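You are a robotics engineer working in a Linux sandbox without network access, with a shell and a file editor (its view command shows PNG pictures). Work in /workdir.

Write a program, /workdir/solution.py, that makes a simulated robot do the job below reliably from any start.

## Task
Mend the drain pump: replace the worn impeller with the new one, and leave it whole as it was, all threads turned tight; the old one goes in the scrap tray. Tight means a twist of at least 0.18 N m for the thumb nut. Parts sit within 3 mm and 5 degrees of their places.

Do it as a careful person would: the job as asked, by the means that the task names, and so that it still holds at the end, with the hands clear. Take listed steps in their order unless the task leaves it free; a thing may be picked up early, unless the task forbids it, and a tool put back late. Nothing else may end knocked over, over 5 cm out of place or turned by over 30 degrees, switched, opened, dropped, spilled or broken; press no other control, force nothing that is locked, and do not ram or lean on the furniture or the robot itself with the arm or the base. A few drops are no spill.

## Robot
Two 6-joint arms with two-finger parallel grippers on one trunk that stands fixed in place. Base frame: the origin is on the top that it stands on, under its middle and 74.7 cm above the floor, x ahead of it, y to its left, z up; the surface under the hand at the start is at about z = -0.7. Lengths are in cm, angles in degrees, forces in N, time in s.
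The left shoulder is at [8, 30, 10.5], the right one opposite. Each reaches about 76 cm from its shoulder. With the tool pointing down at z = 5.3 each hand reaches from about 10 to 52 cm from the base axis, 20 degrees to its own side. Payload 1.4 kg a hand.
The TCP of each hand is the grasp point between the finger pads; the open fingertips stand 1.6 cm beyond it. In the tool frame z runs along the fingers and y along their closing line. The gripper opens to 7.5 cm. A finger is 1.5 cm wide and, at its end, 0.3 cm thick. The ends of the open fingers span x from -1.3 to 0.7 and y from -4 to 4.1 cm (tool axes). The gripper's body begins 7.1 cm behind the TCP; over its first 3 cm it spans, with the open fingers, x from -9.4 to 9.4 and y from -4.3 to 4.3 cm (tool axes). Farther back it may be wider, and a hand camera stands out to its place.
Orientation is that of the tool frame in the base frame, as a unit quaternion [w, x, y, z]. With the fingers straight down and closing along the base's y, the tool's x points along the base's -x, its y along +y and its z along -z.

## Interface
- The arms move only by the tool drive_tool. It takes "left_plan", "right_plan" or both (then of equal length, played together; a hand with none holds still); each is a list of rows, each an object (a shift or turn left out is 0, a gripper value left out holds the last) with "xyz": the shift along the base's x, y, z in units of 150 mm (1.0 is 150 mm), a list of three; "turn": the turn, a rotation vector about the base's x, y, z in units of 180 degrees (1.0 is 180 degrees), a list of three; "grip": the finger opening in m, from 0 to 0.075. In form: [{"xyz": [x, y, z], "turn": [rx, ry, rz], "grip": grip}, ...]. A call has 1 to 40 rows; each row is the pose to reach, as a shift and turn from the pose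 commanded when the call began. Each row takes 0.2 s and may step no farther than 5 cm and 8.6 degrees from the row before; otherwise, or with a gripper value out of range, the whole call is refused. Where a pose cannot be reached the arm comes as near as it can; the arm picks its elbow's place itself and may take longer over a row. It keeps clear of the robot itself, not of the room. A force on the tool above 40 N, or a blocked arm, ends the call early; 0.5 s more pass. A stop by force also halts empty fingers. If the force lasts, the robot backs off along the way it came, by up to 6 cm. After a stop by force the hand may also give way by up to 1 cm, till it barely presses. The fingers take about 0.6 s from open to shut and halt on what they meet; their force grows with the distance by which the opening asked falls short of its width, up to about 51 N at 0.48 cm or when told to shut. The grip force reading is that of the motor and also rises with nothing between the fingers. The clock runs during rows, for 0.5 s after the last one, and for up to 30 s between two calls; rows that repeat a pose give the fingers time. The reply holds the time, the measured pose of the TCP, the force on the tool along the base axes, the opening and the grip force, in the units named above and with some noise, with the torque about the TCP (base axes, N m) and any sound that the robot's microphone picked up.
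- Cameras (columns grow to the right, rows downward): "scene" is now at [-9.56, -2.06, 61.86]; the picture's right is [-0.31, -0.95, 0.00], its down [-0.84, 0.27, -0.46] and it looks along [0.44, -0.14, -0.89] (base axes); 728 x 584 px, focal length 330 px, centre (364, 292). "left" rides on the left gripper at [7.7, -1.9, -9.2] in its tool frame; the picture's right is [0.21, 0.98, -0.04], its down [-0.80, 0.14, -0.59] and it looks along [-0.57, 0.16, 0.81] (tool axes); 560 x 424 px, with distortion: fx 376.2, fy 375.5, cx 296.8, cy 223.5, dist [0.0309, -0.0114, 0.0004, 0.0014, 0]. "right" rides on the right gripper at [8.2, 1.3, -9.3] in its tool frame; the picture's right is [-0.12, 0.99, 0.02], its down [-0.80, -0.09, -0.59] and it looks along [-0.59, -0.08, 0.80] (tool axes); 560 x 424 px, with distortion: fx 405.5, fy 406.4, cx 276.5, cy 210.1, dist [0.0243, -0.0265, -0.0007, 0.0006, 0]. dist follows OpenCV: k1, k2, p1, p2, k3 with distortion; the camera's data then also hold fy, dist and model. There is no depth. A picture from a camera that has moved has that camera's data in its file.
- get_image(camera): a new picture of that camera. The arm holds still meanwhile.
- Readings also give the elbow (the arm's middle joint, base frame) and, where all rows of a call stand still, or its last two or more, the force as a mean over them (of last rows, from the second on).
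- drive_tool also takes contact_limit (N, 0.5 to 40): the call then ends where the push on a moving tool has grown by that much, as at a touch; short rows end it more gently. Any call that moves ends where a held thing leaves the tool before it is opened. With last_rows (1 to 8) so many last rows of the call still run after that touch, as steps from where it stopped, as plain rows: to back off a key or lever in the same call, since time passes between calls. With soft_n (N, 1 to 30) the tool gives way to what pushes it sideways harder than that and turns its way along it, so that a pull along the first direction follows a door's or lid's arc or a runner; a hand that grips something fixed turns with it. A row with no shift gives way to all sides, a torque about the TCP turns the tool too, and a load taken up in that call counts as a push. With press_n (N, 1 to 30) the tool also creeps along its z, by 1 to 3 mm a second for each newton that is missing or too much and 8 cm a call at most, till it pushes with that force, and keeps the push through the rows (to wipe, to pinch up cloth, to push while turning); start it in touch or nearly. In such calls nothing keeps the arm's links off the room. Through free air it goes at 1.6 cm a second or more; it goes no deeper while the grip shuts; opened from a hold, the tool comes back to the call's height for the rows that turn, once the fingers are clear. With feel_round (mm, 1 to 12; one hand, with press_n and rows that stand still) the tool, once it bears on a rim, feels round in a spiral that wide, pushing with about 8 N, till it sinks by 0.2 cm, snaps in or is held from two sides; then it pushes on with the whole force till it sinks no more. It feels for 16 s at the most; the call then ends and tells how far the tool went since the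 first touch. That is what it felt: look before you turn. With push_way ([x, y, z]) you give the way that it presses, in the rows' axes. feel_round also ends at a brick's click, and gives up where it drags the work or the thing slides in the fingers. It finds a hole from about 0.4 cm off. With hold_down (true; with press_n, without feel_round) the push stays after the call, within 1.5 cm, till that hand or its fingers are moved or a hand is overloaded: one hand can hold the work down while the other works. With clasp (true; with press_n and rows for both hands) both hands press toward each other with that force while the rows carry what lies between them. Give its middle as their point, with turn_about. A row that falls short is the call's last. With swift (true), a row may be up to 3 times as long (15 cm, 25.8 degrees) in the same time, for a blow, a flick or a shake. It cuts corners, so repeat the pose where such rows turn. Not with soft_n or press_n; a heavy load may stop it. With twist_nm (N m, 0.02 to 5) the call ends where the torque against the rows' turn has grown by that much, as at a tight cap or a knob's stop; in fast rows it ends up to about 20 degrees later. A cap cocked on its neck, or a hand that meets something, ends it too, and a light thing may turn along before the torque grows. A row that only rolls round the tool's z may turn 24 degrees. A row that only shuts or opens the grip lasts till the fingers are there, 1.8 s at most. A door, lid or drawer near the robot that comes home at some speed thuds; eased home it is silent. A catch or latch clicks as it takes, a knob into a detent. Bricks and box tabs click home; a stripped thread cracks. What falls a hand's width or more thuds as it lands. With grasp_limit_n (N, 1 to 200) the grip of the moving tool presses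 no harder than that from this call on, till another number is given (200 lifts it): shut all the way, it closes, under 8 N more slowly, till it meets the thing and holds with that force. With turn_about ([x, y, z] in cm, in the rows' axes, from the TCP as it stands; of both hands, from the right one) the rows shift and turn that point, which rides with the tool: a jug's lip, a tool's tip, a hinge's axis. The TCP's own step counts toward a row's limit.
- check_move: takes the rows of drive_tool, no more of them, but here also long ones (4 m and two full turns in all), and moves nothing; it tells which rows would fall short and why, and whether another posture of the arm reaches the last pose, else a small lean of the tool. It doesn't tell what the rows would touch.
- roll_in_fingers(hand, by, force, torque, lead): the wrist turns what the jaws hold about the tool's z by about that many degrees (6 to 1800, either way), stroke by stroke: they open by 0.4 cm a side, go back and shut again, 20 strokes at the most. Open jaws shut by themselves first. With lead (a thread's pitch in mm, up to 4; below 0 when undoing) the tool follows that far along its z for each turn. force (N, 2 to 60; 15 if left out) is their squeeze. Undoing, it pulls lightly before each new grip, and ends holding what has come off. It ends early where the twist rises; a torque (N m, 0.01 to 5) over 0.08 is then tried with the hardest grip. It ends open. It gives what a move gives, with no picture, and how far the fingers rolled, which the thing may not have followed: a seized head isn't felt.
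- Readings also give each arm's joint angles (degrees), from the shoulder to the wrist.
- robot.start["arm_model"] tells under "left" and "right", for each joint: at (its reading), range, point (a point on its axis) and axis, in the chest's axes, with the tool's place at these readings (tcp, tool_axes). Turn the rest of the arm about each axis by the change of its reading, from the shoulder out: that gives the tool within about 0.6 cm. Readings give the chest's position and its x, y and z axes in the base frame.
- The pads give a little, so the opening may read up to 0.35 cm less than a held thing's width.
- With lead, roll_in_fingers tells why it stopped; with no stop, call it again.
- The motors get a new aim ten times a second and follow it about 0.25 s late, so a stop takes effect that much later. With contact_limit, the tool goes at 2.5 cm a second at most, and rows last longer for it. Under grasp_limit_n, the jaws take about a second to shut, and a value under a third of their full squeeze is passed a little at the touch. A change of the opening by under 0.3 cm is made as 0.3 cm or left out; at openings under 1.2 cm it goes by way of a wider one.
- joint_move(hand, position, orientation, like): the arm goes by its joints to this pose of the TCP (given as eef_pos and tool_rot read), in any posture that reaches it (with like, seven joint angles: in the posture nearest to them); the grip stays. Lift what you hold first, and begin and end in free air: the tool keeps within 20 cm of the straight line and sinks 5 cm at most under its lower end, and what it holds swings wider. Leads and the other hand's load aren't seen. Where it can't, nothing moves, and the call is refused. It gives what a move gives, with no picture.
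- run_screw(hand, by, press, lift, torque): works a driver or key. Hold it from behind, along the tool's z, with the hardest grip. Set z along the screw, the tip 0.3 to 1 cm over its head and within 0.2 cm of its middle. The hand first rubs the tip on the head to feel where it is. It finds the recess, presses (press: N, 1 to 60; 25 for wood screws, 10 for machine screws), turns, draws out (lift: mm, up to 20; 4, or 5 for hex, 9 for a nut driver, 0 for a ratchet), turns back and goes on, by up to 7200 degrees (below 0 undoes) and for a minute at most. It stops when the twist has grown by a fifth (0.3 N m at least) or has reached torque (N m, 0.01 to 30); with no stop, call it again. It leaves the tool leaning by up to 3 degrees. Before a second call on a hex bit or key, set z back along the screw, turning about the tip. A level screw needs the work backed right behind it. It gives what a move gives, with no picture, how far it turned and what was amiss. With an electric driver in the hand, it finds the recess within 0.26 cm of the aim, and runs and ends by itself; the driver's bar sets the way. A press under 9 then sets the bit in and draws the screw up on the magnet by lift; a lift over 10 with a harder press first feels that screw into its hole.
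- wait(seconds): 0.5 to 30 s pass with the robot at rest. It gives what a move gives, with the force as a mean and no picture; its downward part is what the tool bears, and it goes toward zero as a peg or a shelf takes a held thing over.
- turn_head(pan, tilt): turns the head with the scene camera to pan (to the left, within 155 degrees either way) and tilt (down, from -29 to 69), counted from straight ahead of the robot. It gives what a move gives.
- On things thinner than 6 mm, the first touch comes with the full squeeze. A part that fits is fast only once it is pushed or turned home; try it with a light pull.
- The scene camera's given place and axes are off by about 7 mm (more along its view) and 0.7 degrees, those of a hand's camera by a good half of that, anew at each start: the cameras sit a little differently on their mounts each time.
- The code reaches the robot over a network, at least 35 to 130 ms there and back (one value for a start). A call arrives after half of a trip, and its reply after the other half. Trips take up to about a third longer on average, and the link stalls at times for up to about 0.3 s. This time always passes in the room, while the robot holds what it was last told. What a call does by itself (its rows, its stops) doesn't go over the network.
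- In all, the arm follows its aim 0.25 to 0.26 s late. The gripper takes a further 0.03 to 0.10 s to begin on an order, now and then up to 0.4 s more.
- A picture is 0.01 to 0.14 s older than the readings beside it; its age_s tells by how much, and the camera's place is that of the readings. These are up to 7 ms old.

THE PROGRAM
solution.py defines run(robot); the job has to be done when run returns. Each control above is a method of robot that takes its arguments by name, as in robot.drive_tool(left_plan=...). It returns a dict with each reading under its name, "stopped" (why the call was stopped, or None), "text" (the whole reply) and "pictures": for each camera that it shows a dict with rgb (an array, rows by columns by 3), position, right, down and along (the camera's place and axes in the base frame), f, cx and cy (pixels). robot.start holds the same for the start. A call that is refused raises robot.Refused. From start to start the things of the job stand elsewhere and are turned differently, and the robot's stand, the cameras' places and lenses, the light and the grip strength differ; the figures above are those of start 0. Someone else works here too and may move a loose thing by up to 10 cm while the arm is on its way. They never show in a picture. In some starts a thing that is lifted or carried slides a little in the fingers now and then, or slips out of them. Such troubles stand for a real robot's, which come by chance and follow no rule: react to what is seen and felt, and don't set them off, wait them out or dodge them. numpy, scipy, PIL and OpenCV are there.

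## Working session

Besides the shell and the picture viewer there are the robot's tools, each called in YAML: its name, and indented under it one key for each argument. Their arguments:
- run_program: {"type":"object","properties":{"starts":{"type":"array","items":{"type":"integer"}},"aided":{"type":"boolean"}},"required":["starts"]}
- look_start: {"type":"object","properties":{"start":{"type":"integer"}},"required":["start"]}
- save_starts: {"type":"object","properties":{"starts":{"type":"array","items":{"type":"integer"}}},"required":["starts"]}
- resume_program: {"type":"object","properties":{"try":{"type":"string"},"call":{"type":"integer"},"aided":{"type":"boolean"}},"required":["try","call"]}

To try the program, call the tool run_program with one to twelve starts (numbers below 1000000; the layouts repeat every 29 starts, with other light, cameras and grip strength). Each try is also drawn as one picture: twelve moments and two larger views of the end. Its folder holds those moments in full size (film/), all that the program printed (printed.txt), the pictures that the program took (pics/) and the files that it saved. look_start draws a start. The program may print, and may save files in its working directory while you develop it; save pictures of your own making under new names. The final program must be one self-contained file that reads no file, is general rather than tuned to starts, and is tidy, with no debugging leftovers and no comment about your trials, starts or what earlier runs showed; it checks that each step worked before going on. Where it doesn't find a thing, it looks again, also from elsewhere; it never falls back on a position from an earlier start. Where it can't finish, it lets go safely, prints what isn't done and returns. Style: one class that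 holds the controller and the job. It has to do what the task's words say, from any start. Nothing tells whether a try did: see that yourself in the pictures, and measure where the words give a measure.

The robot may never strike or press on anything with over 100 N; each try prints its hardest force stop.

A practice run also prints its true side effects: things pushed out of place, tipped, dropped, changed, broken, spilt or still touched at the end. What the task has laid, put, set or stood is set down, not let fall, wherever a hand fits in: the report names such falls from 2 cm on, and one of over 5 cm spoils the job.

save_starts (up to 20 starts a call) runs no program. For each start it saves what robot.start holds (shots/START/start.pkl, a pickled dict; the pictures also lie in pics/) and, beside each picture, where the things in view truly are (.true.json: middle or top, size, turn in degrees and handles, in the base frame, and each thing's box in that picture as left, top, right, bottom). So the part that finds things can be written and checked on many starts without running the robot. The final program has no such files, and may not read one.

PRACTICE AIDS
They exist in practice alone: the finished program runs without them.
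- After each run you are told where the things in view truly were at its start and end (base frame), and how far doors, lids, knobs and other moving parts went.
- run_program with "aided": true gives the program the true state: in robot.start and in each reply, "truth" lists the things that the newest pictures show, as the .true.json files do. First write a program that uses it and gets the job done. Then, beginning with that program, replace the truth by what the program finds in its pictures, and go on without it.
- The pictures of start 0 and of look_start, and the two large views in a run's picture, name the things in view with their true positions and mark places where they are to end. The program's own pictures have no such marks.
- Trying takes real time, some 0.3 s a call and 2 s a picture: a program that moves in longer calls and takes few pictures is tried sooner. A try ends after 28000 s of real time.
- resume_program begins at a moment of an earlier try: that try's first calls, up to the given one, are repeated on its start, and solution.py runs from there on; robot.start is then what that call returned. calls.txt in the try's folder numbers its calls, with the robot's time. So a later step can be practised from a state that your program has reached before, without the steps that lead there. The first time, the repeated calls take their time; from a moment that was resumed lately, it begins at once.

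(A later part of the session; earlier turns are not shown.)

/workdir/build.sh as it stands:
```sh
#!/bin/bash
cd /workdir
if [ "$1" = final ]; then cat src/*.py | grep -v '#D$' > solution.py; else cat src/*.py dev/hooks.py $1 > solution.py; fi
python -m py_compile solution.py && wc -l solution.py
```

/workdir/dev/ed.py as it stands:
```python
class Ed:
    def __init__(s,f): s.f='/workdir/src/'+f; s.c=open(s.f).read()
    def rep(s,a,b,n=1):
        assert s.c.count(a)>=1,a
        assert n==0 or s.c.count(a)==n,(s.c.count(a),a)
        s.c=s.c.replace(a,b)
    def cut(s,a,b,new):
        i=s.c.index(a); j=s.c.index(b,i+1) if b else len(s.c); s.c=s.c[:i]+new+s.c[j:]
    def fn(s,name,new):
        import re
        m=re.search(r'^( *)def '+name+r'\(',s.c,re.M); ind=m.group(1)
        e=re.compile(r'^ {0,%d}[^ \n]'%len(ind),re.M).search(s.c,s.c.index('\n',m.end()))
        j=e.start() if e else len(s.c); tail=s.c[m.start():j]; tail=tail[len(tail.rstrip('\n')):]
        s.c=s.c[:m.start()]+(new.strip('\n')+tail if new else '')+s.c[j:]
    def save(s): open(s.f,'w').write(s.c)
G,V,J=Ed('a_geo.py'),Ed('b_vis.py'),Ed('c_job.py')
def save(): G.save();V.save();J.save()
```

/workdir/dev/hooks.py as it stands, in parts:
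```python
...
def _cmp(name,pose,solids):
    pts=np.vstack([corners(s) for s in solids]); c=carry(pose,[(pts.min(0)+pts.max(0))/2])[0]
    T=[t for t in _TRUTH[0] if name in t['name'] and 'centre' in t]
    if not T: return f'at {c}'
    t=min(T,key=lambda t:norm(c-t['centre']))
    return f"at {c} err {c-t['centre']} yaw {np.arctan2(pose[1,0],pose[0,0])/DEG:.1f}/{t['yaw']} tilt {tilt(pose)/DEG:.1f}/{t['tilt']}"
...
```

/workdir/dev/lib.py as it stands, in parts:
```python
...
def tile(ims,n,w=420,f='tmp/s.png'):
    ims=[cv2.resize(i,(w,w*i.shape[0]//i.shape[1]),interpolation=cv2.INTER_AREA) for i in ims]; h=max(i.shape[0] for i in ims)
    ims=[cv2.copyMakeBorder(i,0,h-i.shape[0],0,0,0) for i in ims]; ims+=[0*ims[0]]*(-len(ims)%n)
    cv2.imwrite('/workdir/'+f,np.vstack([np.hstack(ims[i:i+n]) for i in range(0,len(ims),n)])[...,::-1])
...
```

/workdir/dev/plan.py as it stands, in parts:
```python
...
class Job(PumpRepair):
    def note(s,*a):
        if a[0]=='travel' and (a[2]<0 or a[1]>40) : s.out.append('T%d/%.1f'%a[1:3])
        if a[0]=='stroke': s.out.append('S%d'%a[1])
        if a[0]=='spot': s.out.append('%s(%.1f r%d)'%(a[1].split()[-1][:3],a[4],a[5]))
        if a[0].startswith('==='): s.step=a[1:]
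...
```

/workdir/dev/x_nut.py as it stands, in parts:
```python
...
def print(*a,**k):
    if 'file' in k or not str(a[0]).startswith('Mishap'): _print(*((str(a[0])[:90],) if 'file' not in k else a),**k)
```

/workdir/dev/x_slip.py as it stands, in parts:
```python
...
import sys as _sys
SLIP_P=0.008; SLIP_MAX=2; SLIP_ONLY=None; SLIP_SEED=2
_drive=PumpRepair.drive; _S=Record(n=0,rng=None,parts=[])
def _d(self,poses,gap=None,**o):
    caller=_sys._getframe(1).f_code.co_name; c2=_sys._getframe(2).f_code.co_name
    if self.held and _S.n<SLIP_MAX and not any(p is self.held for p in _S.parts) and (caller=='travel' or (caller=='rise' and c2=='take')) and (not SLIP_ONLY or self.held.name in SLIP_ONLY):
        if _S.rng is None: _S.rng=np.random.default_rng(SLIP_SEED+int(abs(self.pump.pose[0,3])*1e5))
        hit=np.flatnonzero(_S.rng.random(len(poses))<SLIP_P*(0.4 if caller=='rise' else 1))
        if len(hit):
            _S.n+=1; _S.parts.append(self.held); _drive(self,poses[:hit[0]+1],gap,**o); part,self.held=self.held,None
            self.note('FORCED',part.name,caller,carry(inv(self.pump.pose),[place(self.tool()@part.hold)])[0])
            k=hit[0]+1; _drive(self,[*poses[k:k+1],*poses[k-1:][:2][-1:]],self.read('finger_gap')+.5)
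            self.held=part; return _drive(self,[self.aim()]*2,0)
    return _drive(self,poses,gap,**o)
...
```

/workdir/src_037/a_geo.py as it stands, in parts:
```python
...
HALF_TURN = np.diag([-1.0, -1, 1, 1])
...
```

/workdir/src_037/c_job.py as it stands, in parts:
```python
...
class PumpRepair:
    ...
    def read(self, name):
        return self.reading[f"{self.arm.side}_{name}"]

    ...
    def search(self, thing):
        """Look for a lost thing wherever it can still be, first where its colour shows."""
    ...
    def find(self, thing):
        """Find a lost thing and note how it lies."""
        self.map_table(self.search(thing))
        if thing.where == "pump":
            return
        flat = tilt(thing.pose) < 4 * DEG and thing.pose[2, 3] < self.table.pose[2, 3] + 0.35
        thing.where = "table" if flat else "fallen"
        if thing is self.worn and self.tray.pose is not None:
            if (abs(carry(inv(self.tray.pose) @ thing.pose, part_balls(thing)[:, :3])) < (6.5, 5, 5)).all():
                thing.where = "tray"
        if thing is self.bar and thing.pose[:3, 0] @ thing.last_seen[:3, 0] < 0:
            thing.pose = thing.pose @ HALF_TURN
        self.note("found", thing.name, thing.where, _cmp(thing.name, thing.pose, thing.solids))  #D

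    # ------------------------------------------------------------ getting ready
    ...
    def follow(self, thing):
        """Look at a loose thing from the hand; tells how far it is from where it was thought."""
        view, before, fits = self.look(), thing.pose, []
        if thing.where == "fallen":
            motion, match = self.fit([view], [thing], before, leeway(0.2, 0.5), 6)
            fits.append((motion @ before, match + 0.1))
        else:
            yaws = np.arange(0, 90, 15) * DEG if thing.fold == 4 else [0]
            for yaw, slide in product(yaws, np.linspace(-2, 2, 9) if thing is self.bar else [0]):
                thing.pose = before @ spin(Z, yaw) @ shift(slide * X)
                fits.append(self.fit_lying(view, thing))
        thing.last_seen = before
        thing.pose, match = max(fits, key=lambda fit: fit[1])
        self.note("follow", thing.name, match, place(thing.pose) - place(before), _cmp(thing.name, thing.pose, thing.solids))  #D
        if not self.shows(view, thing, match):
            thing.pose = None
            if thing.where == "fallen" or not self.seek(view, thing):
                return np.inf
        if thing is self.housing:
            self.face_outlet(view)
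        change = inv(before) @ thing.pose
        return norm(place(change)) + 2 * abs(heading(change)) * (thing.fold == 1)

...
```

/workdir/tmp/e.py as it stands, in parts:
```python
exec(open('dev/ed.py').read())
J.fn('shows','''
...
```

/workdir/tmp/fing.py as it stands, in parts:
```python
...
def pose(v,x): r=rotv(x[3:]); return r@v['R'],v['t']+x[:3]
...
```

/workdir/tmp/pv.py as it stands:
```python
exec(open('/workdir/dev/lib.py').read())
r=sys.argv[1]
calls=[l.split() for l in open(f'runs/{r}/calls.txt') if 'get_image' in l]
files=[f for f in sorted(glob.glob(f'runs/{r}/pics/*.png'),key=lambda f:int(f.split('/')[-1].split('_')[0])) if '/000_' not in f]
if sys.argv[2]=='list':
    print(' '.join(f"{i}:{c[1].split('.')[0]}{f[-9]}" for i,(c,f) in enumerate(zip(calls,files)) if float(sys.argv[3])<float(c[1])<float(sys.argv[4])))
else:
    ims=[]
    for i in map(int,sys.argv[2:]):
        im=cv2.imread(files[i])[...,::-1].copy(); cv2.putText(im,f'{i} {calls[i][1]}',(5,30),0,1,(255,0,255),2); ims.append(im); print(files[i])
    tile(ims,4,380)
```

View /workdir/runs/040_start904655/film.png

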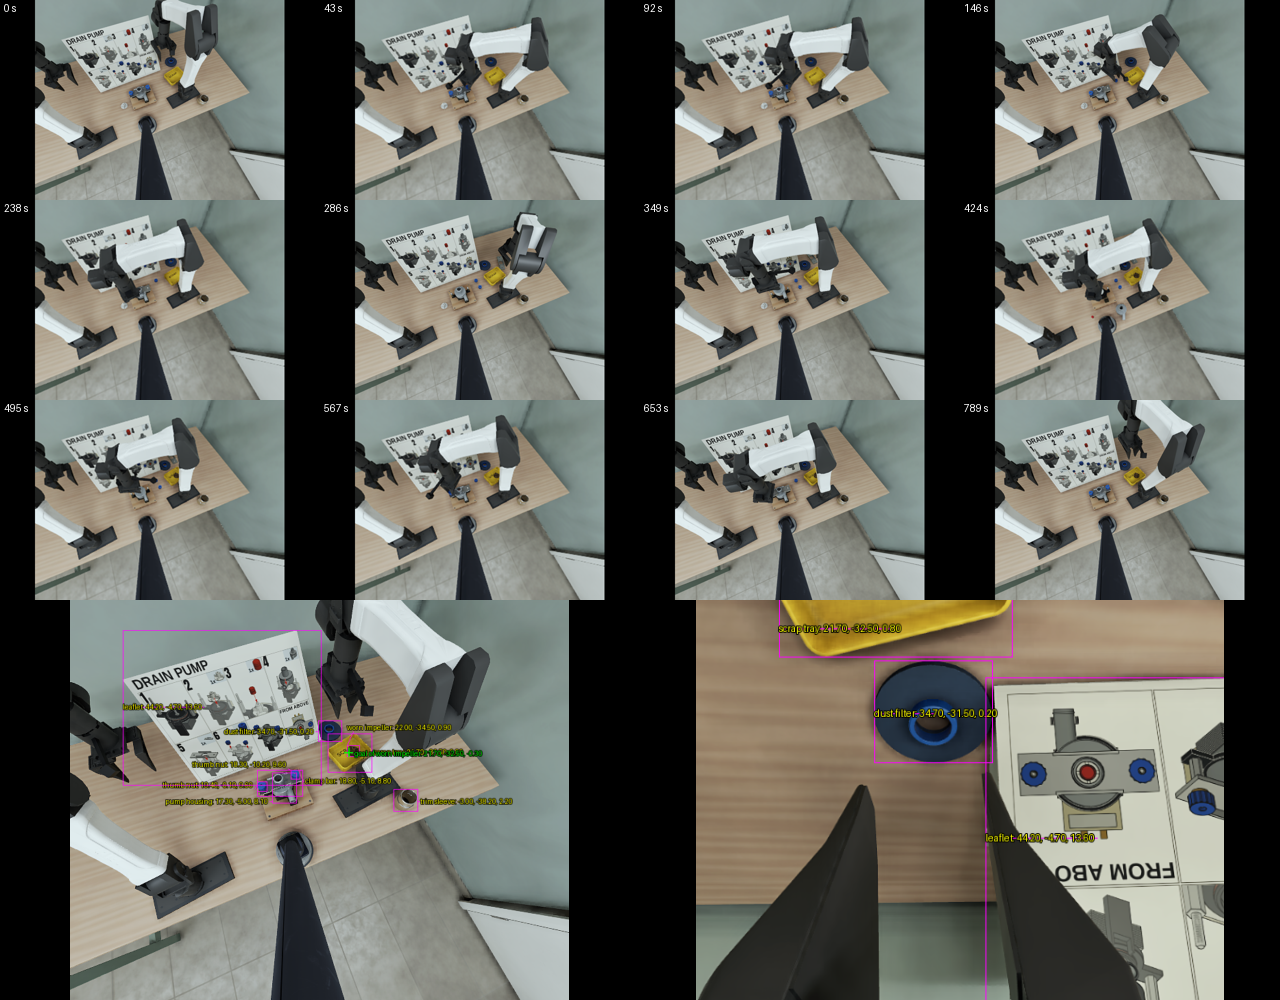

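```bash
cd /workdir && python tmp/pv.py 040_start904655 26 27 28 29 30 31 33 40 >/dev/null; grep -n -A12 ' 262\.' runs/040_start904655/calls.txt | cut -c1-50 | tr '\n' ';'
```

```text
130:130 262.2 s drive_tool;131:131 262.3 s get_image;132:132 262.5 s get_image;133-133 267.6 s drive_tool;134-134 268.8 s drive_tool;135-135 269.6 s drive_tool;136-136 269.8 s get_image;137-137 269.9 s get_image;138-138 276.2 s drive_tool;139-139 276.3 s get_image;140-140 276.4 s get_image;141-141 282.1 s drive_tool;142-142 282.2 s get_image;143-143 282.4 s get_image;144-144 286.1 s drive_tool;
```

View /workdir/tmp/s.png

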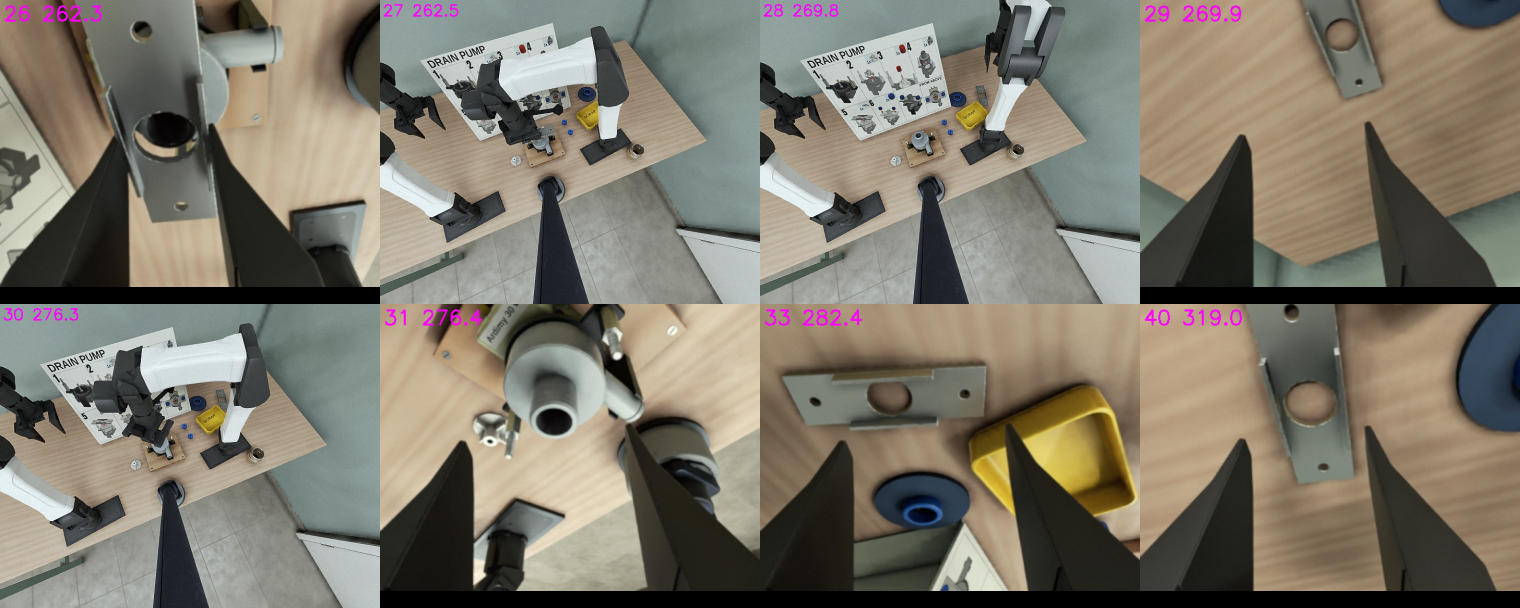

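```bash
cd /workdir && cat > tmp/n5.py <<'E'
import glob,re,numpy as np
for f in sorted(glob.glob('runs/0[23]*/out.txt')):
    r=f.split('/')[1]
    if r<'021' or r[:3] in('024','034'): continue
    last=None; out=[]; forced=False
    for l in open(f):
        if '=== STEP' in l or '] odd ' in l or '] follow ' in l: last=None
        if 'FORCED' in l: forced=True
        if 'MISHAP' in l and 'slipped' in l:
            if not forced: out.append('SLIP '+l.split('MISHAP the ')[1].split(' slipped')[0].split()[-1]+'@'+('take' if "'take'" in l else 'mount' if "'mount'" in l else 'down')+'z'+l.strip().split()[-1].strip(']')[:4])
            forced=False; last=None
        m=re.search(r'\] hold ([a-z ]+) [-\d. ]+\[([^\]]*)\] \[([^\]]*)\]',l)
        if m:
            p=np.array(m.group(2).split(),float); t=np.array(m.group(3).split(),float)
            if last is not None and (np.linalg.norm(p-last[0])>.25 or np.linalg.norm(t[:2]-last[1][:2])>6): out.append(f"{m.group(1).split()[-1]}:{p[2]-last[0][2]:.1f}/{np.linalg.norm(t[:2]-last[1][:2]):.0f}")
            last=(p,t)
    if out: print(r[:3]+'/'+r[9:],*out[:7],end=' | ')
E
python tmp/n5.py
```

```text
021/0 impeller:-0.2/1 | 021/1 bar:0.4/1 | 021/24 clip:0.2/1 | 021/8 SLIP housing@takez8.04 bar:0.6/0 bar:0.6/0 | 022/1 bar:0.2/1 | 022/17 impeller:-0.2/1 | 022/18 SLIP bar@takez4.04 | 022/2 impeller:-0.2/1 | 022/28 housing:0.4/0 | 022/6 SLIP bar@downz14.8 | 022/8 impeller:-0.2/1 | 023/22 bar:0.3/1 | 023/23 SLIP bar@downz4.87 | 023/39 nut:0.1/7 clip:0.2/1 impeller:-0.2/2 | 025/18 housing:0.4/3 | 025/23 bar:0.5/1 SLIP clip@downz5.12 SLIP nut@mountz13.4 | 025/24 clip:0.2/1 | 025/6 clip:0.3/1 | 026/0 impeller:-0.3/1 | 027/106 bar:0.5/1 | 027/107 nut:0.3/2 bar:0.2/2 bar:0.4/0 | 027/109 housing:0.4/4 | 027/114 nut:0.4/1 | 028/116 bar:0.3/1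 impeller:-0.2/2 SLIP bar@mountz17.2 bar:0.4/0 | 028/117 impeller:-0.2/1 housing:0.6/1 | 028/118 bar:0.2/1 | 028/119 nut:0.4/1 | 028/122 SLIP bar@takez4.18 | 028/124 impeller:-0.3/1 | 029/129 bar:0.3/1 | 029/132 SLIP bar@downz16.1 | 029/139 clip:0.3/1 | 029/144 clip:0.2/1 impeller:-0.3/2 | 030/148 housing:1.0/0 | 030/149 impeller:-0.2/1 clip:0.5/0 | 030/154 clip:0.7/0 | 030/161 clip:0.8/1 | 030/164 nut:0.2/2 SLIP bar@downz17.0 | 030/168 clip:0.3/1 impeller:-0.2/1 bar:0.3/0 | 030/173 nut:0.3/2 bar:1.2/9 bar:-0.4/2 | 031/174 bar:0.7/2 | 031/175 bar:0.3/0 clip:0.2/1 | 031/176 impeller:-0.2/1 | 031/178 bar:0.5/1 | 031/180 clip:0.6/1 | 031/181 clip:0.2/4 clip:0.5/4 | 031/182 impeller:-0.2/1 clip:0.2/1 clip:0.3/1 | 031/183 impeller:-0.2/1 clip:0.2/1 clip:0.5/2 | 031/184 clip:0.7/1 | 033/212 impeller:-0.3/1 housing:0.3/0 | 035/251 clip:0.2/1 | 035/254 SLIP nut@downz5.62 nut:0.3/2 SLIP nut@downz13.1 SLIP nut@downz15.0 SLIP nut@downz15.6 SLIP nut@downz16.9 | 035/255 nut:-0.2/4 | 036/254 nut:0.2/4 housing:0.9/2 | 037/204 nut:-0.2/5 | 037/249 clip:0.2/1 | 037/251 bar:0.5/1 clip:0.2/1 | 037/252 SLIP bar@takez13.2 | 037/253 SLIP nut@downz4.85 bar:0.5/1 | 037/255 SLIP bar@takez | 
```

```bash
cd /workdir && python tmp/pv.py 040_start280 list 470 590 | cut -c1-900
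```

```text
81:471r 82:471s 83:477r 84:480r 85:485r 86:489r 87:492r 88:497r 89:512r 90:512s 91:515r 92:518r 93:522r 94:524r 95:528r
```

```bash
cd /workdir && python tmp/pv.py 040_start280 list 180 330 | cut -c1-900
```

```text
19:238r 20:238s 21:243r 22:250r 23:251s 24:254r 25:256r 26:261r 27:261s 28:265r 29:271r 30:272s 31:274r 32:277r 33:281r 34:281s 35:287r 36:294r 37:294s 38:298r 39:299r 40:303r 41:303s 42:307r 43:315r 44:315s 45:320r 46:323r 47:327r
```

```bash
cd /workdir && python tmp/pv.py 040_start280 28 29 82 90 91 92 93 95 >/dev/null
```

```text
(no output)
```

View /workdir/tmp/s.png

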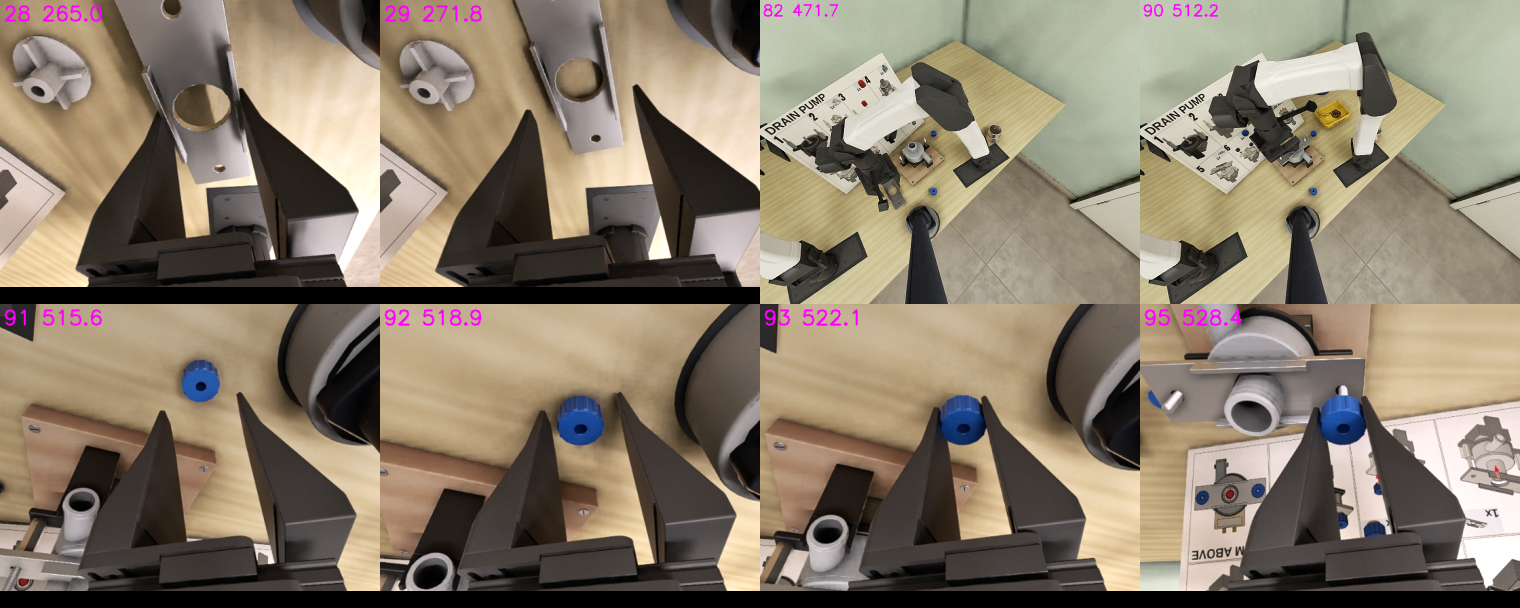

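```bash
cd /workdir && python tmp/pv.py 040_start280 26 83 84 86 >/dev/null; sed -n '/ 471\.7 /,/ 497\./p' runs/040_start280/calls.txt | cut -c1-24 | tr '\n' ';'
```

```text
305 471.7 s get_image;306 477.8 s drive_tool;307 477.9 s get_image;308 479.5 s drive_tool;309 480.5 s drive_tool;310 480.5 s get_image;311 482.6 s drive_tool;312 485.1 s drive_tool;313 485.2 s get_image;314 489.4 s drive_tool;315 489.5 s get_image;316 490.4 s drive_tool;317 491.2 s drive_tool;318 491.9 s drive_tool;319 492.7 s drive_tool;320 492.8 s get_image;321 493.7 s drive_tool;322 494.5 s drive_tool;323 495.3 s drive_tool;324 496.1 s drive_tool;325 496.9 s drive_tool;326 497.0 s get_image;
```

View /workdir/tmp/s.png

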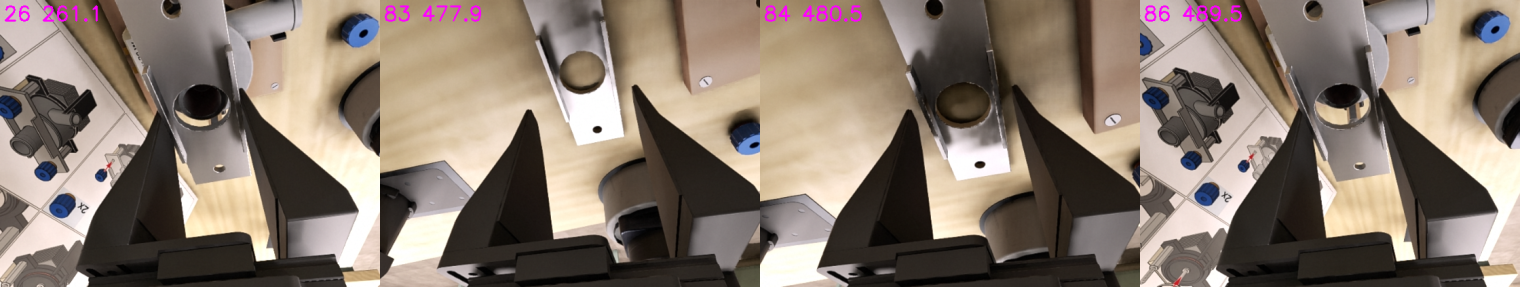

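```bash
cd /workdir && python tmp/pv.py 040_start280 list 395 475 | cut -c1-500; python - <<'E'
import sys; sys.argv=['x','040_start280','list','0','0']
exec(open('/workdir/tmp/pv.py').read())
ims=[]
for i,(c,f) in enumerate(zip(calls,files)):
    if f[-9]=='s' and (300<float(c[1])<320 or 395<float(c[1])<470):
        im=cv2.resize(cv2.imread(f)[220:460,170:450,::-1],None,fx=2,fy=2); cv2.putText(im,f'{i} {c[1]}',(5,30),0,1,(255,0,255),2); ims.append(im)
tile(ims[:8],4,330)
E
```

```text
64:406r 65:406s 66:410r 67:413r 68:418r 69:423r 70:425r 71:427r 72:438r 73:438s 74:441r 75:447r 76:451r 77:453r 78:458r 79:459s 80:463r 81:471r 82:471s
```

View /workdir/tmp/s.png

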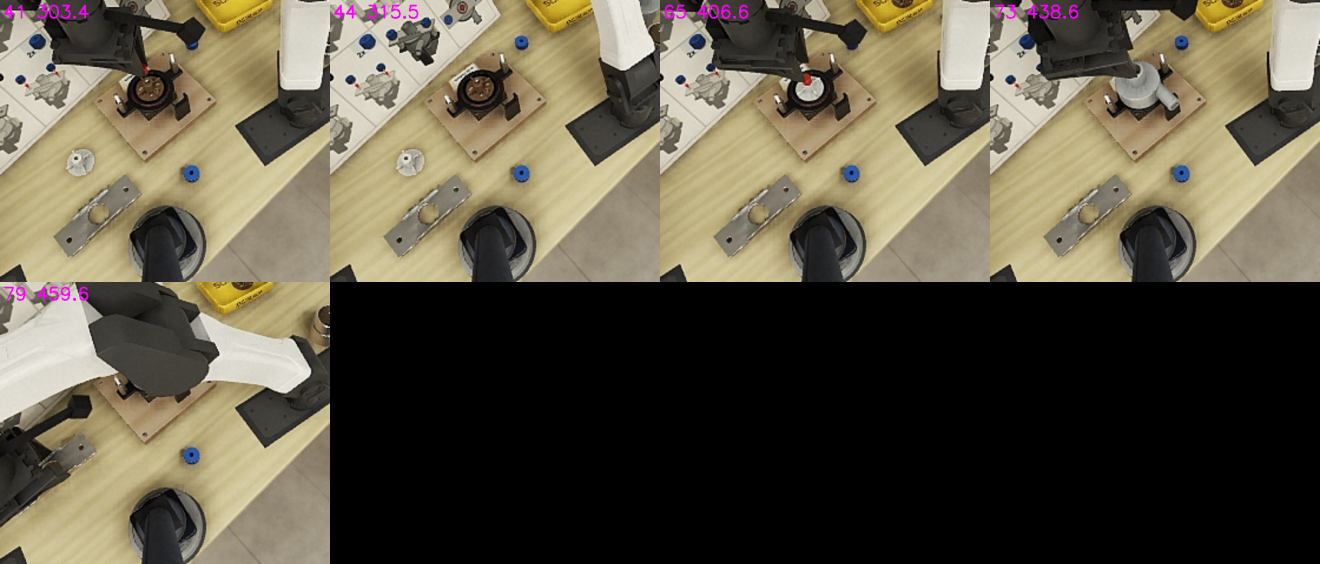

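```bash
cd /workdir && python - <<'E'
exec(open('dev/ed.py').read())
J.rep('''        if thing is self.bar and thing.pose[:3, 0] @ thing.last_seen[:3, 0] < 0:
            thing.pose = thing.pose @ HALF_TURN
        self.note("found", thing.name, thing.where, _cmp(thing.name, thing.pose, thing.solids))  #D
''','''        self.keep_ends(thing)
        self.note("found", thing.name, thing.where, _cmp(thing.name, thing.pose, thing.solids))  #D

    def keep_ends(self, thing):
        """The bar's ends look alike, so it is taken to have turned as little as may be."""
        if thing is self.bar and thing.pose[:3, 0] @ thing.last_seen[:3, 0] < 0:
            thing.pose = thing.pose @ HALF_TURN
''')
J.rep('''                return np.inf
        if thing is self.housing:
''','''                return np.inf
            self.keep_ends(thing)
        if thing is self.housing:
''')
save()
E
sed -e "s/SLIP_P=0.008; SLIP_MAX=2; SLIP_ONLY=None; SLIP_SEED=2/SLIP_P=0.07; SLIP_MAX=2; SLIP_ONLY=['clamp bar']; SLIP_SEED=7/; s/not any(p is self.held for p in _S.parts)/(self.new.where not in _S.parts)/; s/_S.parts.append(self.held)/_S.parts.append(self.new.where)/" dev/x_slip.py > dev/x_bar.py; bash build.sh dev/x_bar.py
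```

```text
1862 solution.py
```

run_program:
  starts: [280,260,256,257,258,259,261,262,263,264,266,267]
  aided: true

```text
start 280: the program ran to its end; ended at 769 s after 463 calls; force stops 0; side effects: none; picture: runs/041_start280/film.png
truly, at the start (base frame, cm): new impeller middle [19.1, 5.3, 1.2], turned 3.0 degrees; pump housing middle [19.6, -10.1, 8.9], turned -81.0 degrees; clamp bar middle [21.2, -9.9, 9.7], turned -81.0 degrees; thumb nut middle [20.4, -4.7, 10.6], turned 82.0 degrees; thumb nut middle [22.0, -15.1, 10.6], turned -76.0 degrees; scrap top [31.8, -34.1, 0.4], turned -91.0 degrees; scrap tray middle [31.8, -34.1, 1.5], turned -91.0 degrees; dust filter middle [50.2, -39.7, 0.8], turned -59.0 degrees; leaflet middle [39.4, 0.7, 13.1], turned -73.0 degrees; trim sleeve middle [12.9, -41.5, 2.9], turned -81.0 degrees
truly, at the end (base frame, cm): pump housing middle [19.6, -10.1, 8.9], turned -82.0 degrees; clamp bar middle [21.1, -9.9, 9.7], turned -82.0 degrees; thumb nut middle [20.4, -4.7, 10.5], turned -176.0 degrees; thumb nut middle [22.0, -15.1, 10.5], turned 175.0 degrees; worn impeller middle [31.9, -36.1, 1.6], turned 149.0 degrees; scrap top [31.8, -34.1, 0.4], turned -91.0 degrees; scrap tray middle [31.8, -34.1, 1.5], turned -91.0 degrees; leaflet middle [39.4, 0.7, 13.1], turned -73.0 degrees; dust filter middle [50.2, -39.7, 0.8], turned -59.0 degrees
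The pump is mended.

start 260: the program ran to its end; ended at 729 s after 540 calls; force stops 0; side effects: none; picture: runs/041_start260/film.png
truly, at the start (base frame, cm): new impeller middle [10.6, 12.7, 0.8], turned 33.0 degrees; pump housing middle [13.5, -6.4, 8.3], turned -82.0 degrees; clamp bar middle [15.0, -6.2, 9.0], turned -82.0 degrees; thumb nut middle [14.3, -1.3, 9.8], turned -157.0 degrees; thumb nut middle [15.7, -11.2, 9.9], turned 32.0 degrees; scrap top [24.4, -30.8, 0.1], turned -70.0 degrees; dust filter middle [41.4, -30.6, 0.5], turned -50.0 degrees; scrap tray middle [24.4, -30.8, 1.2], turned -70.0 degrees; leaflet middle [39.9, 0.7, 12.4], turned -91.0 degrees; trim sleeve middle [-0.9, -40.1, 2.6], turned -123.0 degrees
truly, at the end (base frame, cm): pump housing middle [13.5, -6.4, 8.3], turned -83.0 degrees; clamp bar middle [21.1, -45.7, 0.3], turned -40.0 degrees; thumb nut middle [18.0, 6.5, 0.6], turned -168.0 degrees; thumb nut middle [24.1, -18.6, 0.6], turned -175.0 degrees; worn impeller middle [25.6, -26.1, 1.2], turned -150.0 degrees; scrap top [24.5, -30.9, 0.1], turned -70.0 degrees; scrap tray middle [24.5, -30.9, 1.2], turned -70.0 degrees; dust filter middle [41.4, -30.6, 0.5], turned -50.0 degrees; leaflet middle [39.9, 0.7, 12.4], turned -91.0 degrees; trim sleeve middle [-0.9, -40.1, 2.6], turned -123.0 degrees
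Stopped because the clamp bar could not be put in its place. Not done:

start 256: the program ran to its end; ended at 707 s after 455 calls; force stops 0; side effects: none; picture: runs/041_start256/film.png
truly, at the start (base frame, cm): new impeller middle [14.2, 0.2, 0.8], turned 44.0 degrees; pump housing middle [17.5, 13.8, 8.4], turned -104.0 degrees; clamp bar middle [18.9, 13.4, 9.1], turned -104.0 degrees; thumb nut middle [20.2, 18.3, 9.9], turned 47.0 degrees; thumb nut middle [17.7, 8.5, 9.9], turned 178.0 degrees; scrap top [18.0, -14.5, 0.0], turned -92.0 degrees; dust filter middle [36.1, -22.3, 0.5], turned -39.0 degrees; leaflet middle [46.5, 5.0, 12.4], turned -121.0 degrees; scrap tray middle [18.0, -14.5, 1.1], turned -92.0 degrees
truly, at the end (base frame, cm): pump housing middle [17.4, 13.8, 8.4], turned -105.0 degrees; clamp bar middle [18.9, 13.4, 9.1], turned -105.0 degrees; thumb nut middle [20.2, 18.3, 9.9], turned -108.0 degrees; thumb nut middle [17.7, 8.5, 9.9], turned -27.0 degrees; worn impeller middle [18.0, -12.7, 1.2], turned -122.0 degrees; scrap top [18.0, -14.5, 0.0], turned -92.0 degrees; dust filter middle [36.1, -22.3, 0.5], turned -39.0 degrees; scrap tray middle [18.0, -14.5, 1.1], turned -92.0 degrees; leaflet middle [46.5, 5.0, 12.4], turned -121.0 degrees; trim sleeve middle [-3.7, -14.5, 2.5], turned -86.0 degrees
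The pump is mended.

start 257: the program ran to its end; ended at 789 s after 497 calls; force stops 0; side effects: none; picture: runs/041_start257/film.png
truly, at the start (base frame, cm): new impeller middle [26.2, 7.8, 0.9], turned 136.0 degrees; pump housing middle [16.2, -6.7, 8.5], turned -85.0 degrees; clamp bar middle [17.7, -6.6, 9.2], turned -85.0 degrees; thumb nut middle [17.2, -1.5, 10.1], turned -50.0 degrees; thumb nut middle [18.2, -11.7, 10.0], turned -85.0 degrees; scrap top [26.9, -32.8, 0.1], turned -79.0 degrees; dust filter middle [41.0, -37.4, 0.5], turned -28.0 degrees; scrap tray middle [26.9, -32.8, 1.2], turned -79.0 degrees; leaflet middle [45.6, 7.6, 13.3], turned -81.0 degrees; trim sleeve middle [1.4, -43.2, 2.6], turned -122.0 degrees
truly, at the end (base frame, cm): pump housing middle [16.1, -6.7, 8.5], turned -85.0 degrees; clamp bar middle [17.6, -6.6, 9.2], turned -85.0 degrees; thumb nut middle [17.2, -1.5, 10.0], turned -142.0 degrees; thumb nut middle [18.2, -11.7, 10.0], turned -79.0 degrees; worn impeller middle [26.5, -30.8, 1.3], turned -139.0 degrees; scrap top [26.9, -32.8, 0.1], turned -79.0 degrees; scrap tray middle [26.9, -32.8, 1.2], turned -79.0 degrees; dust filter middle [41.0, -37.4, 0.5], turned -28.0 degrees; leaflet middle [45.6, 7.6, 13.3], turned -81.0 degrees; trim sleeve middle [1.4, -43.2, 2.6], turned -122.0 degrees
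The pump is mended.

start 258: the program ran to its end; ended at 1086 s after 658 calls; force stops 0; side effects: none; picture: runs/041_start258/film.png
truly, at the start (base frame, cm): new impeller middle [26.3, 17.8, 0.6], turned -98.0 degrees; pump housing middle [13.5, 9.5, 8.1], turned -88.0 degrees; clamp bar middle [15.0, 9.6, 8.8], turned -88.0 degrees; thumb nut middle [14.9, 14.6, 9.6], turned 89.0 degrees; thumb nut middle [15.2, 4.6, 9.5], turned -88.0 degrees; scrap top [22.2, -16.9, -0.1], turned -95.0 degrees; dust filter middle [43.2, -25.9, 0.3], turned -63.0 degrees; leaflet middle [41.8, 17.9, 13.4], turned -87.0 degrees; scrap tray middle [22.2, -16.9, 1.0], turned -95.0 degrees; trim sleeve middle [-1.9, -24.1, 2.4], turned -88.0 degrees
truly, at the end (base frame, cm): pump housing middle [13.5, 9.5, 8.1], turned -88.0 degrees; clamp bar middle [15.0, 9.5, 8.8], turned -88.0 degrees; shaft clip middle [15.0, 9.6, 8.3], turned -154.0 degrees; thumb nut middle [14.9, 14.6, 9.6], turned -169.0 degrees; thumb nut middle [15.2, 4.6, 9.6], turned -126.0 degrees; worn impeller middle [22.4, -15.1, 1.0], turned -140.0 degrees; scrap top [22.2, -16.9, -0.1], turned -95.0 degrees; leaflet middle [41.9, 17.9, 13.4], turned -87.0 degrees; scrap tray middle [22.2, -16.9, 1.0], turned -95.0 degrees; dust filter middle [43.2, -25.9, 0.3], turned -63.0 degrees; trim sleeve middle [-1.9, -24.1, 2.4], turned -88.0 degrees
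The pump is mended.

start 259: the program ran to its end; ended at 850 s after 527 calls; force stops 0; side effects: none; picture: runs/041_start259/film.png
truly, at the start (base frame, cm): new impeller middle [23.9, 30.3, 0.7], turned 153.0 degrees; pump housing middle [15.4, 15.8, 8.7], turned -95.0 degrees; clamp bar middle [17.0, 15.6, 9.5], turned -95.0 degrees; thumb nut middle [17.5, 21.0, 10.5], turned 141.0 degrees; thumb nut middle [16.5, 10.2, 10.3], turned -95.0 degrees; scrap top [20.5, -12.4, -0.1], turned -88.0 degrees; leaflet middle [41.6, 22.6, 13.3], turned -97.0 degrees; dust filter middle [37.5, -14.1, 0.3], turned -120.0 degrees; scrap tray middle [20.5, -12.4, 1.0], turned -88.0 degrees; trim sleeve middle [-0.6, -15.6, 2.4], turned -88.0 degrees
truly, at the end (base frame, cm): pump housing middle [15.3, 15.7, 8.7], turned -95.0 degrees; clamp bar middle [16.9, 15.6, 9.5], turned -95.0 degrees; shaft clip middle [17.0, 15.6, 8.9], turned -95.0 degrees; thumb nut middle [17.5, 21.0, 10.3], turned 114.0 degrees; thumb nut middle [16.5, 10.2, 10.3], turned 179.0 degrees; worn impeller middle [20.4, -10.6, 1.1], turned -88.0 degrees; scrap top [20.5, -12.4, -0.1], turned -88.0 degrees; leaflet middle [41.6, 22.6, 13.3], turned -97.0 degrees; scrap tray middle [20.5, -12.4, 1.0], turned -88.0 degrees; dust filter middle [37.5, -14.1, 0.3], turned -120.0 degrees; trim sleeve middle [-0.6, -15.6, 2.4], turned -88.0 degrees
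The pump is mended.

start 261: the program ran to its end; ended at 782 s after 490 calls; force stops 0; side effects: none; picture: runs/041_start261/film.png
truly, at the start (base frame, cm): new impeller middle [18.8, 7.9, 0.5], turned -106.0 degrees; pump housing middle [17.3, -5.0, 8.1], turned -97.0 degrees; clamp bar middle [18.8, -5.2, 8.8], turned -97.0 degrees; thumb nut middle [19.4, -0.1, 9.6], turned 3.0 degrees; thumb nut middle [18.3, -10.2, 9.6], turned -112.0 degrees; scrap top [21.8, -32.7, -0.3], turned -82.0 degrees; scrap tray middle [21.8, -32.7, 0.8], turned -82.0 degrees; dust filter middle [35.2, -37.6, 0.2], turned -97.0 degrees; leaflet middle [44.2, -4.7, 13.6], turned -94.0 degrees; trim sleeve middle [-3.0, -38.2, 2.2], turned -97.0 degrees
truly, at the end (base frame, cm): pump housing middle [17.3, -5.0, 8.1], turned -96.0 degrees; clamp bar middle [18.7, -5.2, 8.8], turned -97.0 degrees; thumb nut middle [19.4, -0.1, 9.6], turned -130.0 degrees; thumb nut middle [18.3, -10.2, 9.6], turned -110.0 degrees; worn impeller middle [21.9, -34.6, 0.9], turned 142.0 degrees; scrap top [21.8, -32.7, -0.3], turned -83.0 degrees; scrap tray middle [21.8, -32.7, 0.8], turned -83.0 degrees; dust filter middle [35.2, -37.6, 0.2], turned -97.0 degrees; leaflet middle [44.4, -4.7, 13.6], turned -94.0 degrees; trim sleeve middle [-3.0, -38.2, 2.2], turned -97.0 degrees
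The pump is mended.

start 262: the program ran to its end; ended at 791 s after 487 calls; force stops 0; side effects: none; picture: runs/041_start262/film.png
truly, at the start (base frame, cm): new impeller middle [10.9, -2.1, 0.2], turned 164.0 degrees; pump housing middle [19.7, -14.2, 7.6], turned -85.0 degrees; clamp bar middle [21.2, -14.1, 8.3], turned -85.0 degrees; thumb nut middle [20.8, -9.2, 9.1], turned 155.0 degrees; thumb nut middle [21.5, -19.0, 9.1], turned -115.0 degrees; scrap top [29.0, -37.8, -0.5], turned -91.0 degrees; scrap tray middle [29.0, -37.8, 0.6], turned -91.0 degrees; dust filter middle [48.7, -46.0, -0.1], turned -23.0 degrees; leaflet middle [48.1, -3.7, 13.3], turned -97.0 degrees; trim sleeve middle [4.3, -48.3, 2.0], turned -36.0 degrees
truly, at the end (base frame, cm): pump housing middle [19.7, -14.2, 7.6], turned -86.0 degrees; clamp bar middle [21.1, -14.1, 8.3], turned -85.0 degrees; thumb nut middle [20.8, -9.2, 9.0], turned 99.0 degrees; thumb nut middle [21.5, -19.0, 9.0], turned -2.0 degrees; worn impeller middle [29.2, -35.7, 0.6], turned -136.0 degrees; scrap top [29.0, -37.7, -0.5], turned -91.0 degrees; scrap tray middle [29.0, -37.7, 0.6], turned -91.0 degrees; trim sleeve middle [4.3, -48.3, 2.0], turned -36.0 degrees; dust filter middle [48.7, -46.0, -0.1], turned -23.0 degrees; leaflet middle [48.1, -3.7, 13.3], turned -97.0 degrees
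The pump is mended.

start 263: the program ran to its end; ended at 1289 s after 650 calls; force stops 0; side effects: none; picture: runs/041_start263/film.png
truly, at the start (base frame, cm): new impeller middle [0.8, 9.5, 1.3], turned -104.0 degrees; pump housing middle [12.9, -8.8, 9.2], turned -86.0 degrees; clamp bar middle [14.5, -8.7, 10.0], turned -86.0 degrees; thumb nut middle [14.2, -3.3, 10.9], turned -38.0 degrees; thumb nut middle [14.9, -14.1, 10.9], turned 92.0 degrees; scrap top [21.8, -36.3, 0.4], turned -90.0 degrees; dust filter middle [36.4, -38.4, 0.9], turned -103.0 degrees; scrap tray middle [21.8, -36.3, 1.5], turned -90.0 degrees; leaflet middle [39.0, -3.5, 12.8], turned -101.0 degrees; trim sleeve middle [-0.2, -42.0, 2.9], turned -100.0 degrees
truly, at the end (base frame, cm): pump housing middle [12.9, -8.8, 9.2], turned -86.0 degrees; clamp bar middle [12.2, -57.8, 0.7], turned 110.0 degrees; thumb nut middle [23.6, 3.5, 1.0], turned -6.0 degrees; thumb nut middle [11.6, 3.2, 1.0], turned -112.0 degrees; worn impeller middle [21.9, -38.2, 1.7], turned 165.0 degrees; trim sleeve middle [-0.2, -42.0, 2.9], turned -100.0 degrees; scrap tray middle [21.8, -36.3, 1.5], turned -90.0 degrees; dust filter middle [36.4, -38.4, 0.9], turned -103.0 degrees; leaflet middle [39.2, -3.5, 12.8], turned -101.0 degrees
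Stopped because the clamp bar could not be put in its place. Not done:

start 264: the program ran to its end; ended at 769 s after 476 calls; force stops 0; side effects: none; picture: runs/041_start264/film.png
truly, at the start (base frame, cm): new impeller middle [22.5, 37.2, 0.5], turned -124.0 degrees; pump housing middle [17.4, 14.7, 8.4], turned -88.0 degrees; clamp bar middle [19.0, 14.7, 9.2], turned -88.0 degrees; thumb nut middle [18.8, 20.1, 10.0], turned 112.0 degrees; thumb nut middle [19.2, 9.4, 10.0], turned 8.0 degrees; scrap top [25.6, -10.6, -0.3], turned -83.0 degrees; dust filter middle [38.7, -20.1, 0.1], turned -33.0 degrees; leaflet middle [48.6, 17.3, 13.4], turned -88.0 degrees; scrap tray middle [25.6, -10.6, 0.8], turned -83.0 degrees; trim sleeve middle [7.5, -13.4, 2.2], turned -78.0 degrees
truly, at the end (base frame, cm): pump housing middle [17.4, 14.7, 8.4], turned -88.0 degrees; clamp bar middle [18.9, 14.8, 9.2], turned -88.0 degrees; shaft clip middle [19.0, 14.7, 8.6], turned -60.0 degrees; thumb nut middle [18.8, 20.1, 10.0], turned -170.0 degrees; thumb nut middle [19.2, 9.4, 10.0], turned -53.0 degrees; worn impeller middle [25.2, -8.9, 0.9], turned -128.0 degrees; scrap top [25.6, -10.6, -0.3], turned -83.0 degrees; leaflet middle [48.6, 17.3, 13.4], turned -88.0 degrees; dust filter middle [38.7, -20.1, 0.1], turned -33.0 degrees; scrap tray middle [25.6, -10.6, 0.8], turned -83.0 degrees; trim sleeve middle [7.5, -13.4, 2.2], turned -78.0 degrees
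The pump is mended.

start 266: the program ran to its end; ended at 504 s after 351 calls; force stops 0; side effects: none; picture: runs/041_start266/film.png
truly, at the start (base frame, cm): new impeller middle [30.3, -21.8, 0.5], turned -130.0 degrees; pump housing middle [27.7, -35.7, 7.9], turned -49.0 degrees; clamp bar middle [28.8, -34.7, 8.6], turned -49.0 degrees; thumb nut middle [25.6, -31.0, 9.3], turned -49.0 degrees; scrap top [39.5, -45.2, -0.2], turned 38.0 degrees; scrap tray middle [39.5, -45.2, 0.9], turned 38.0 degrees; leaflet middle [47.1, -9.8, 12.8], turned -37.0 degrees; dust filter middle [72.9, -42.1, 0.2], turned 8.0 degrees; trim sleeve middle [42.1, -67.3, 2.3], turned -2.0 degrees
truly, at the end (base frame, cm): pump housing middle [27.7, -35.7, 7.9], turned -49.0 degrees; clamp bar middle [27.4, -10.2, 0.0], turned -45.0 degrees; thumb nut middle [41.7, -29.6, 0.3], turned -35.0 degrees; thumb nut middle [25.3, -49.0, 0.3], turned 114.0 degrees; worn impeller middle [41.0, -44.0, 0.9], turned -67.0 degrees; scrap top [39.5, -45.2, -0.2], turned 38.0 degrees; scrap tray middle [39.5, -45.2, 0.9], turned 38.0 degrees; leaflet middle [47.4, -9.6, 12.8], turned -38.0 degrees
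Stopped because the clamp bar could not be put in its place. Not done:

start 267: the program ran to its end; ended at 603 s after 393 calls; force stops 1, the hardest at 41 N; side effects: sm sleeve a was pushed out of place; picture: runs/041_start267/film.png
truly, at the start (base frame, cm): new impeller middle [9.0, -11.3, 0.4], turned -160.0 degrees; pump housing middle [19.2, -11.0, 7.7], turned -79.0 degrees; clamp bar middle [20.6, -10.8, 8.4], turned -79.0 degrees; thumb nut middle [19.8, -6.0, 9.3], turned 51.0 degrees; thumb nut middle [21.5, -15.6, 9.3], turned -35.0 degrees; scrap top [30.9, -37.9, -0.3], turned -76.0 degrees; scrap tray middle [30.9, -37.9, 0.8], turned -76.0 degrees; dust filter middle [51.5, -35.5, 0.1], turned -58.0 degrees; leaflet middle [38.8, -1.2, 11.7], turned -64.0 degrees; trim sleeve middle [12.4, -44.6, 2.2], turned -100.0 degrees
truly, at the end (base frame, cm): pump housing middle [19.2, -11.1, 7.7], turned -79.0 degrees; clamp bar middle [31.3, -10.4, -0.1], turned 114.0 degrees; thumb nut middle [26.9, -23.8, 0.2], turned -25.0 degrees; thumb nut middle [13.6, -0.1, 0.2], turned 147.0 degrees; worn impeller middle [31.3, -39.9, 0.8], turned -135.0 degrees; scrap top [30.9, -37.9, -0.3], turned -76.0 degrees; scrap tray middle [30.9, -37.9, 0.8], turned -76.0 degrees; trim sleeve middle [24.5, -45.0, 2.2], turned -157.0 degrees; leaflet middle [39.4, -1.0, 11.7], turned -64.0 degrees; dust filter middle [51.5, -35.5, 0.1], turned -58.0 degrees
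Stopped because the clamp bar could not be put in its place. Not done:
```

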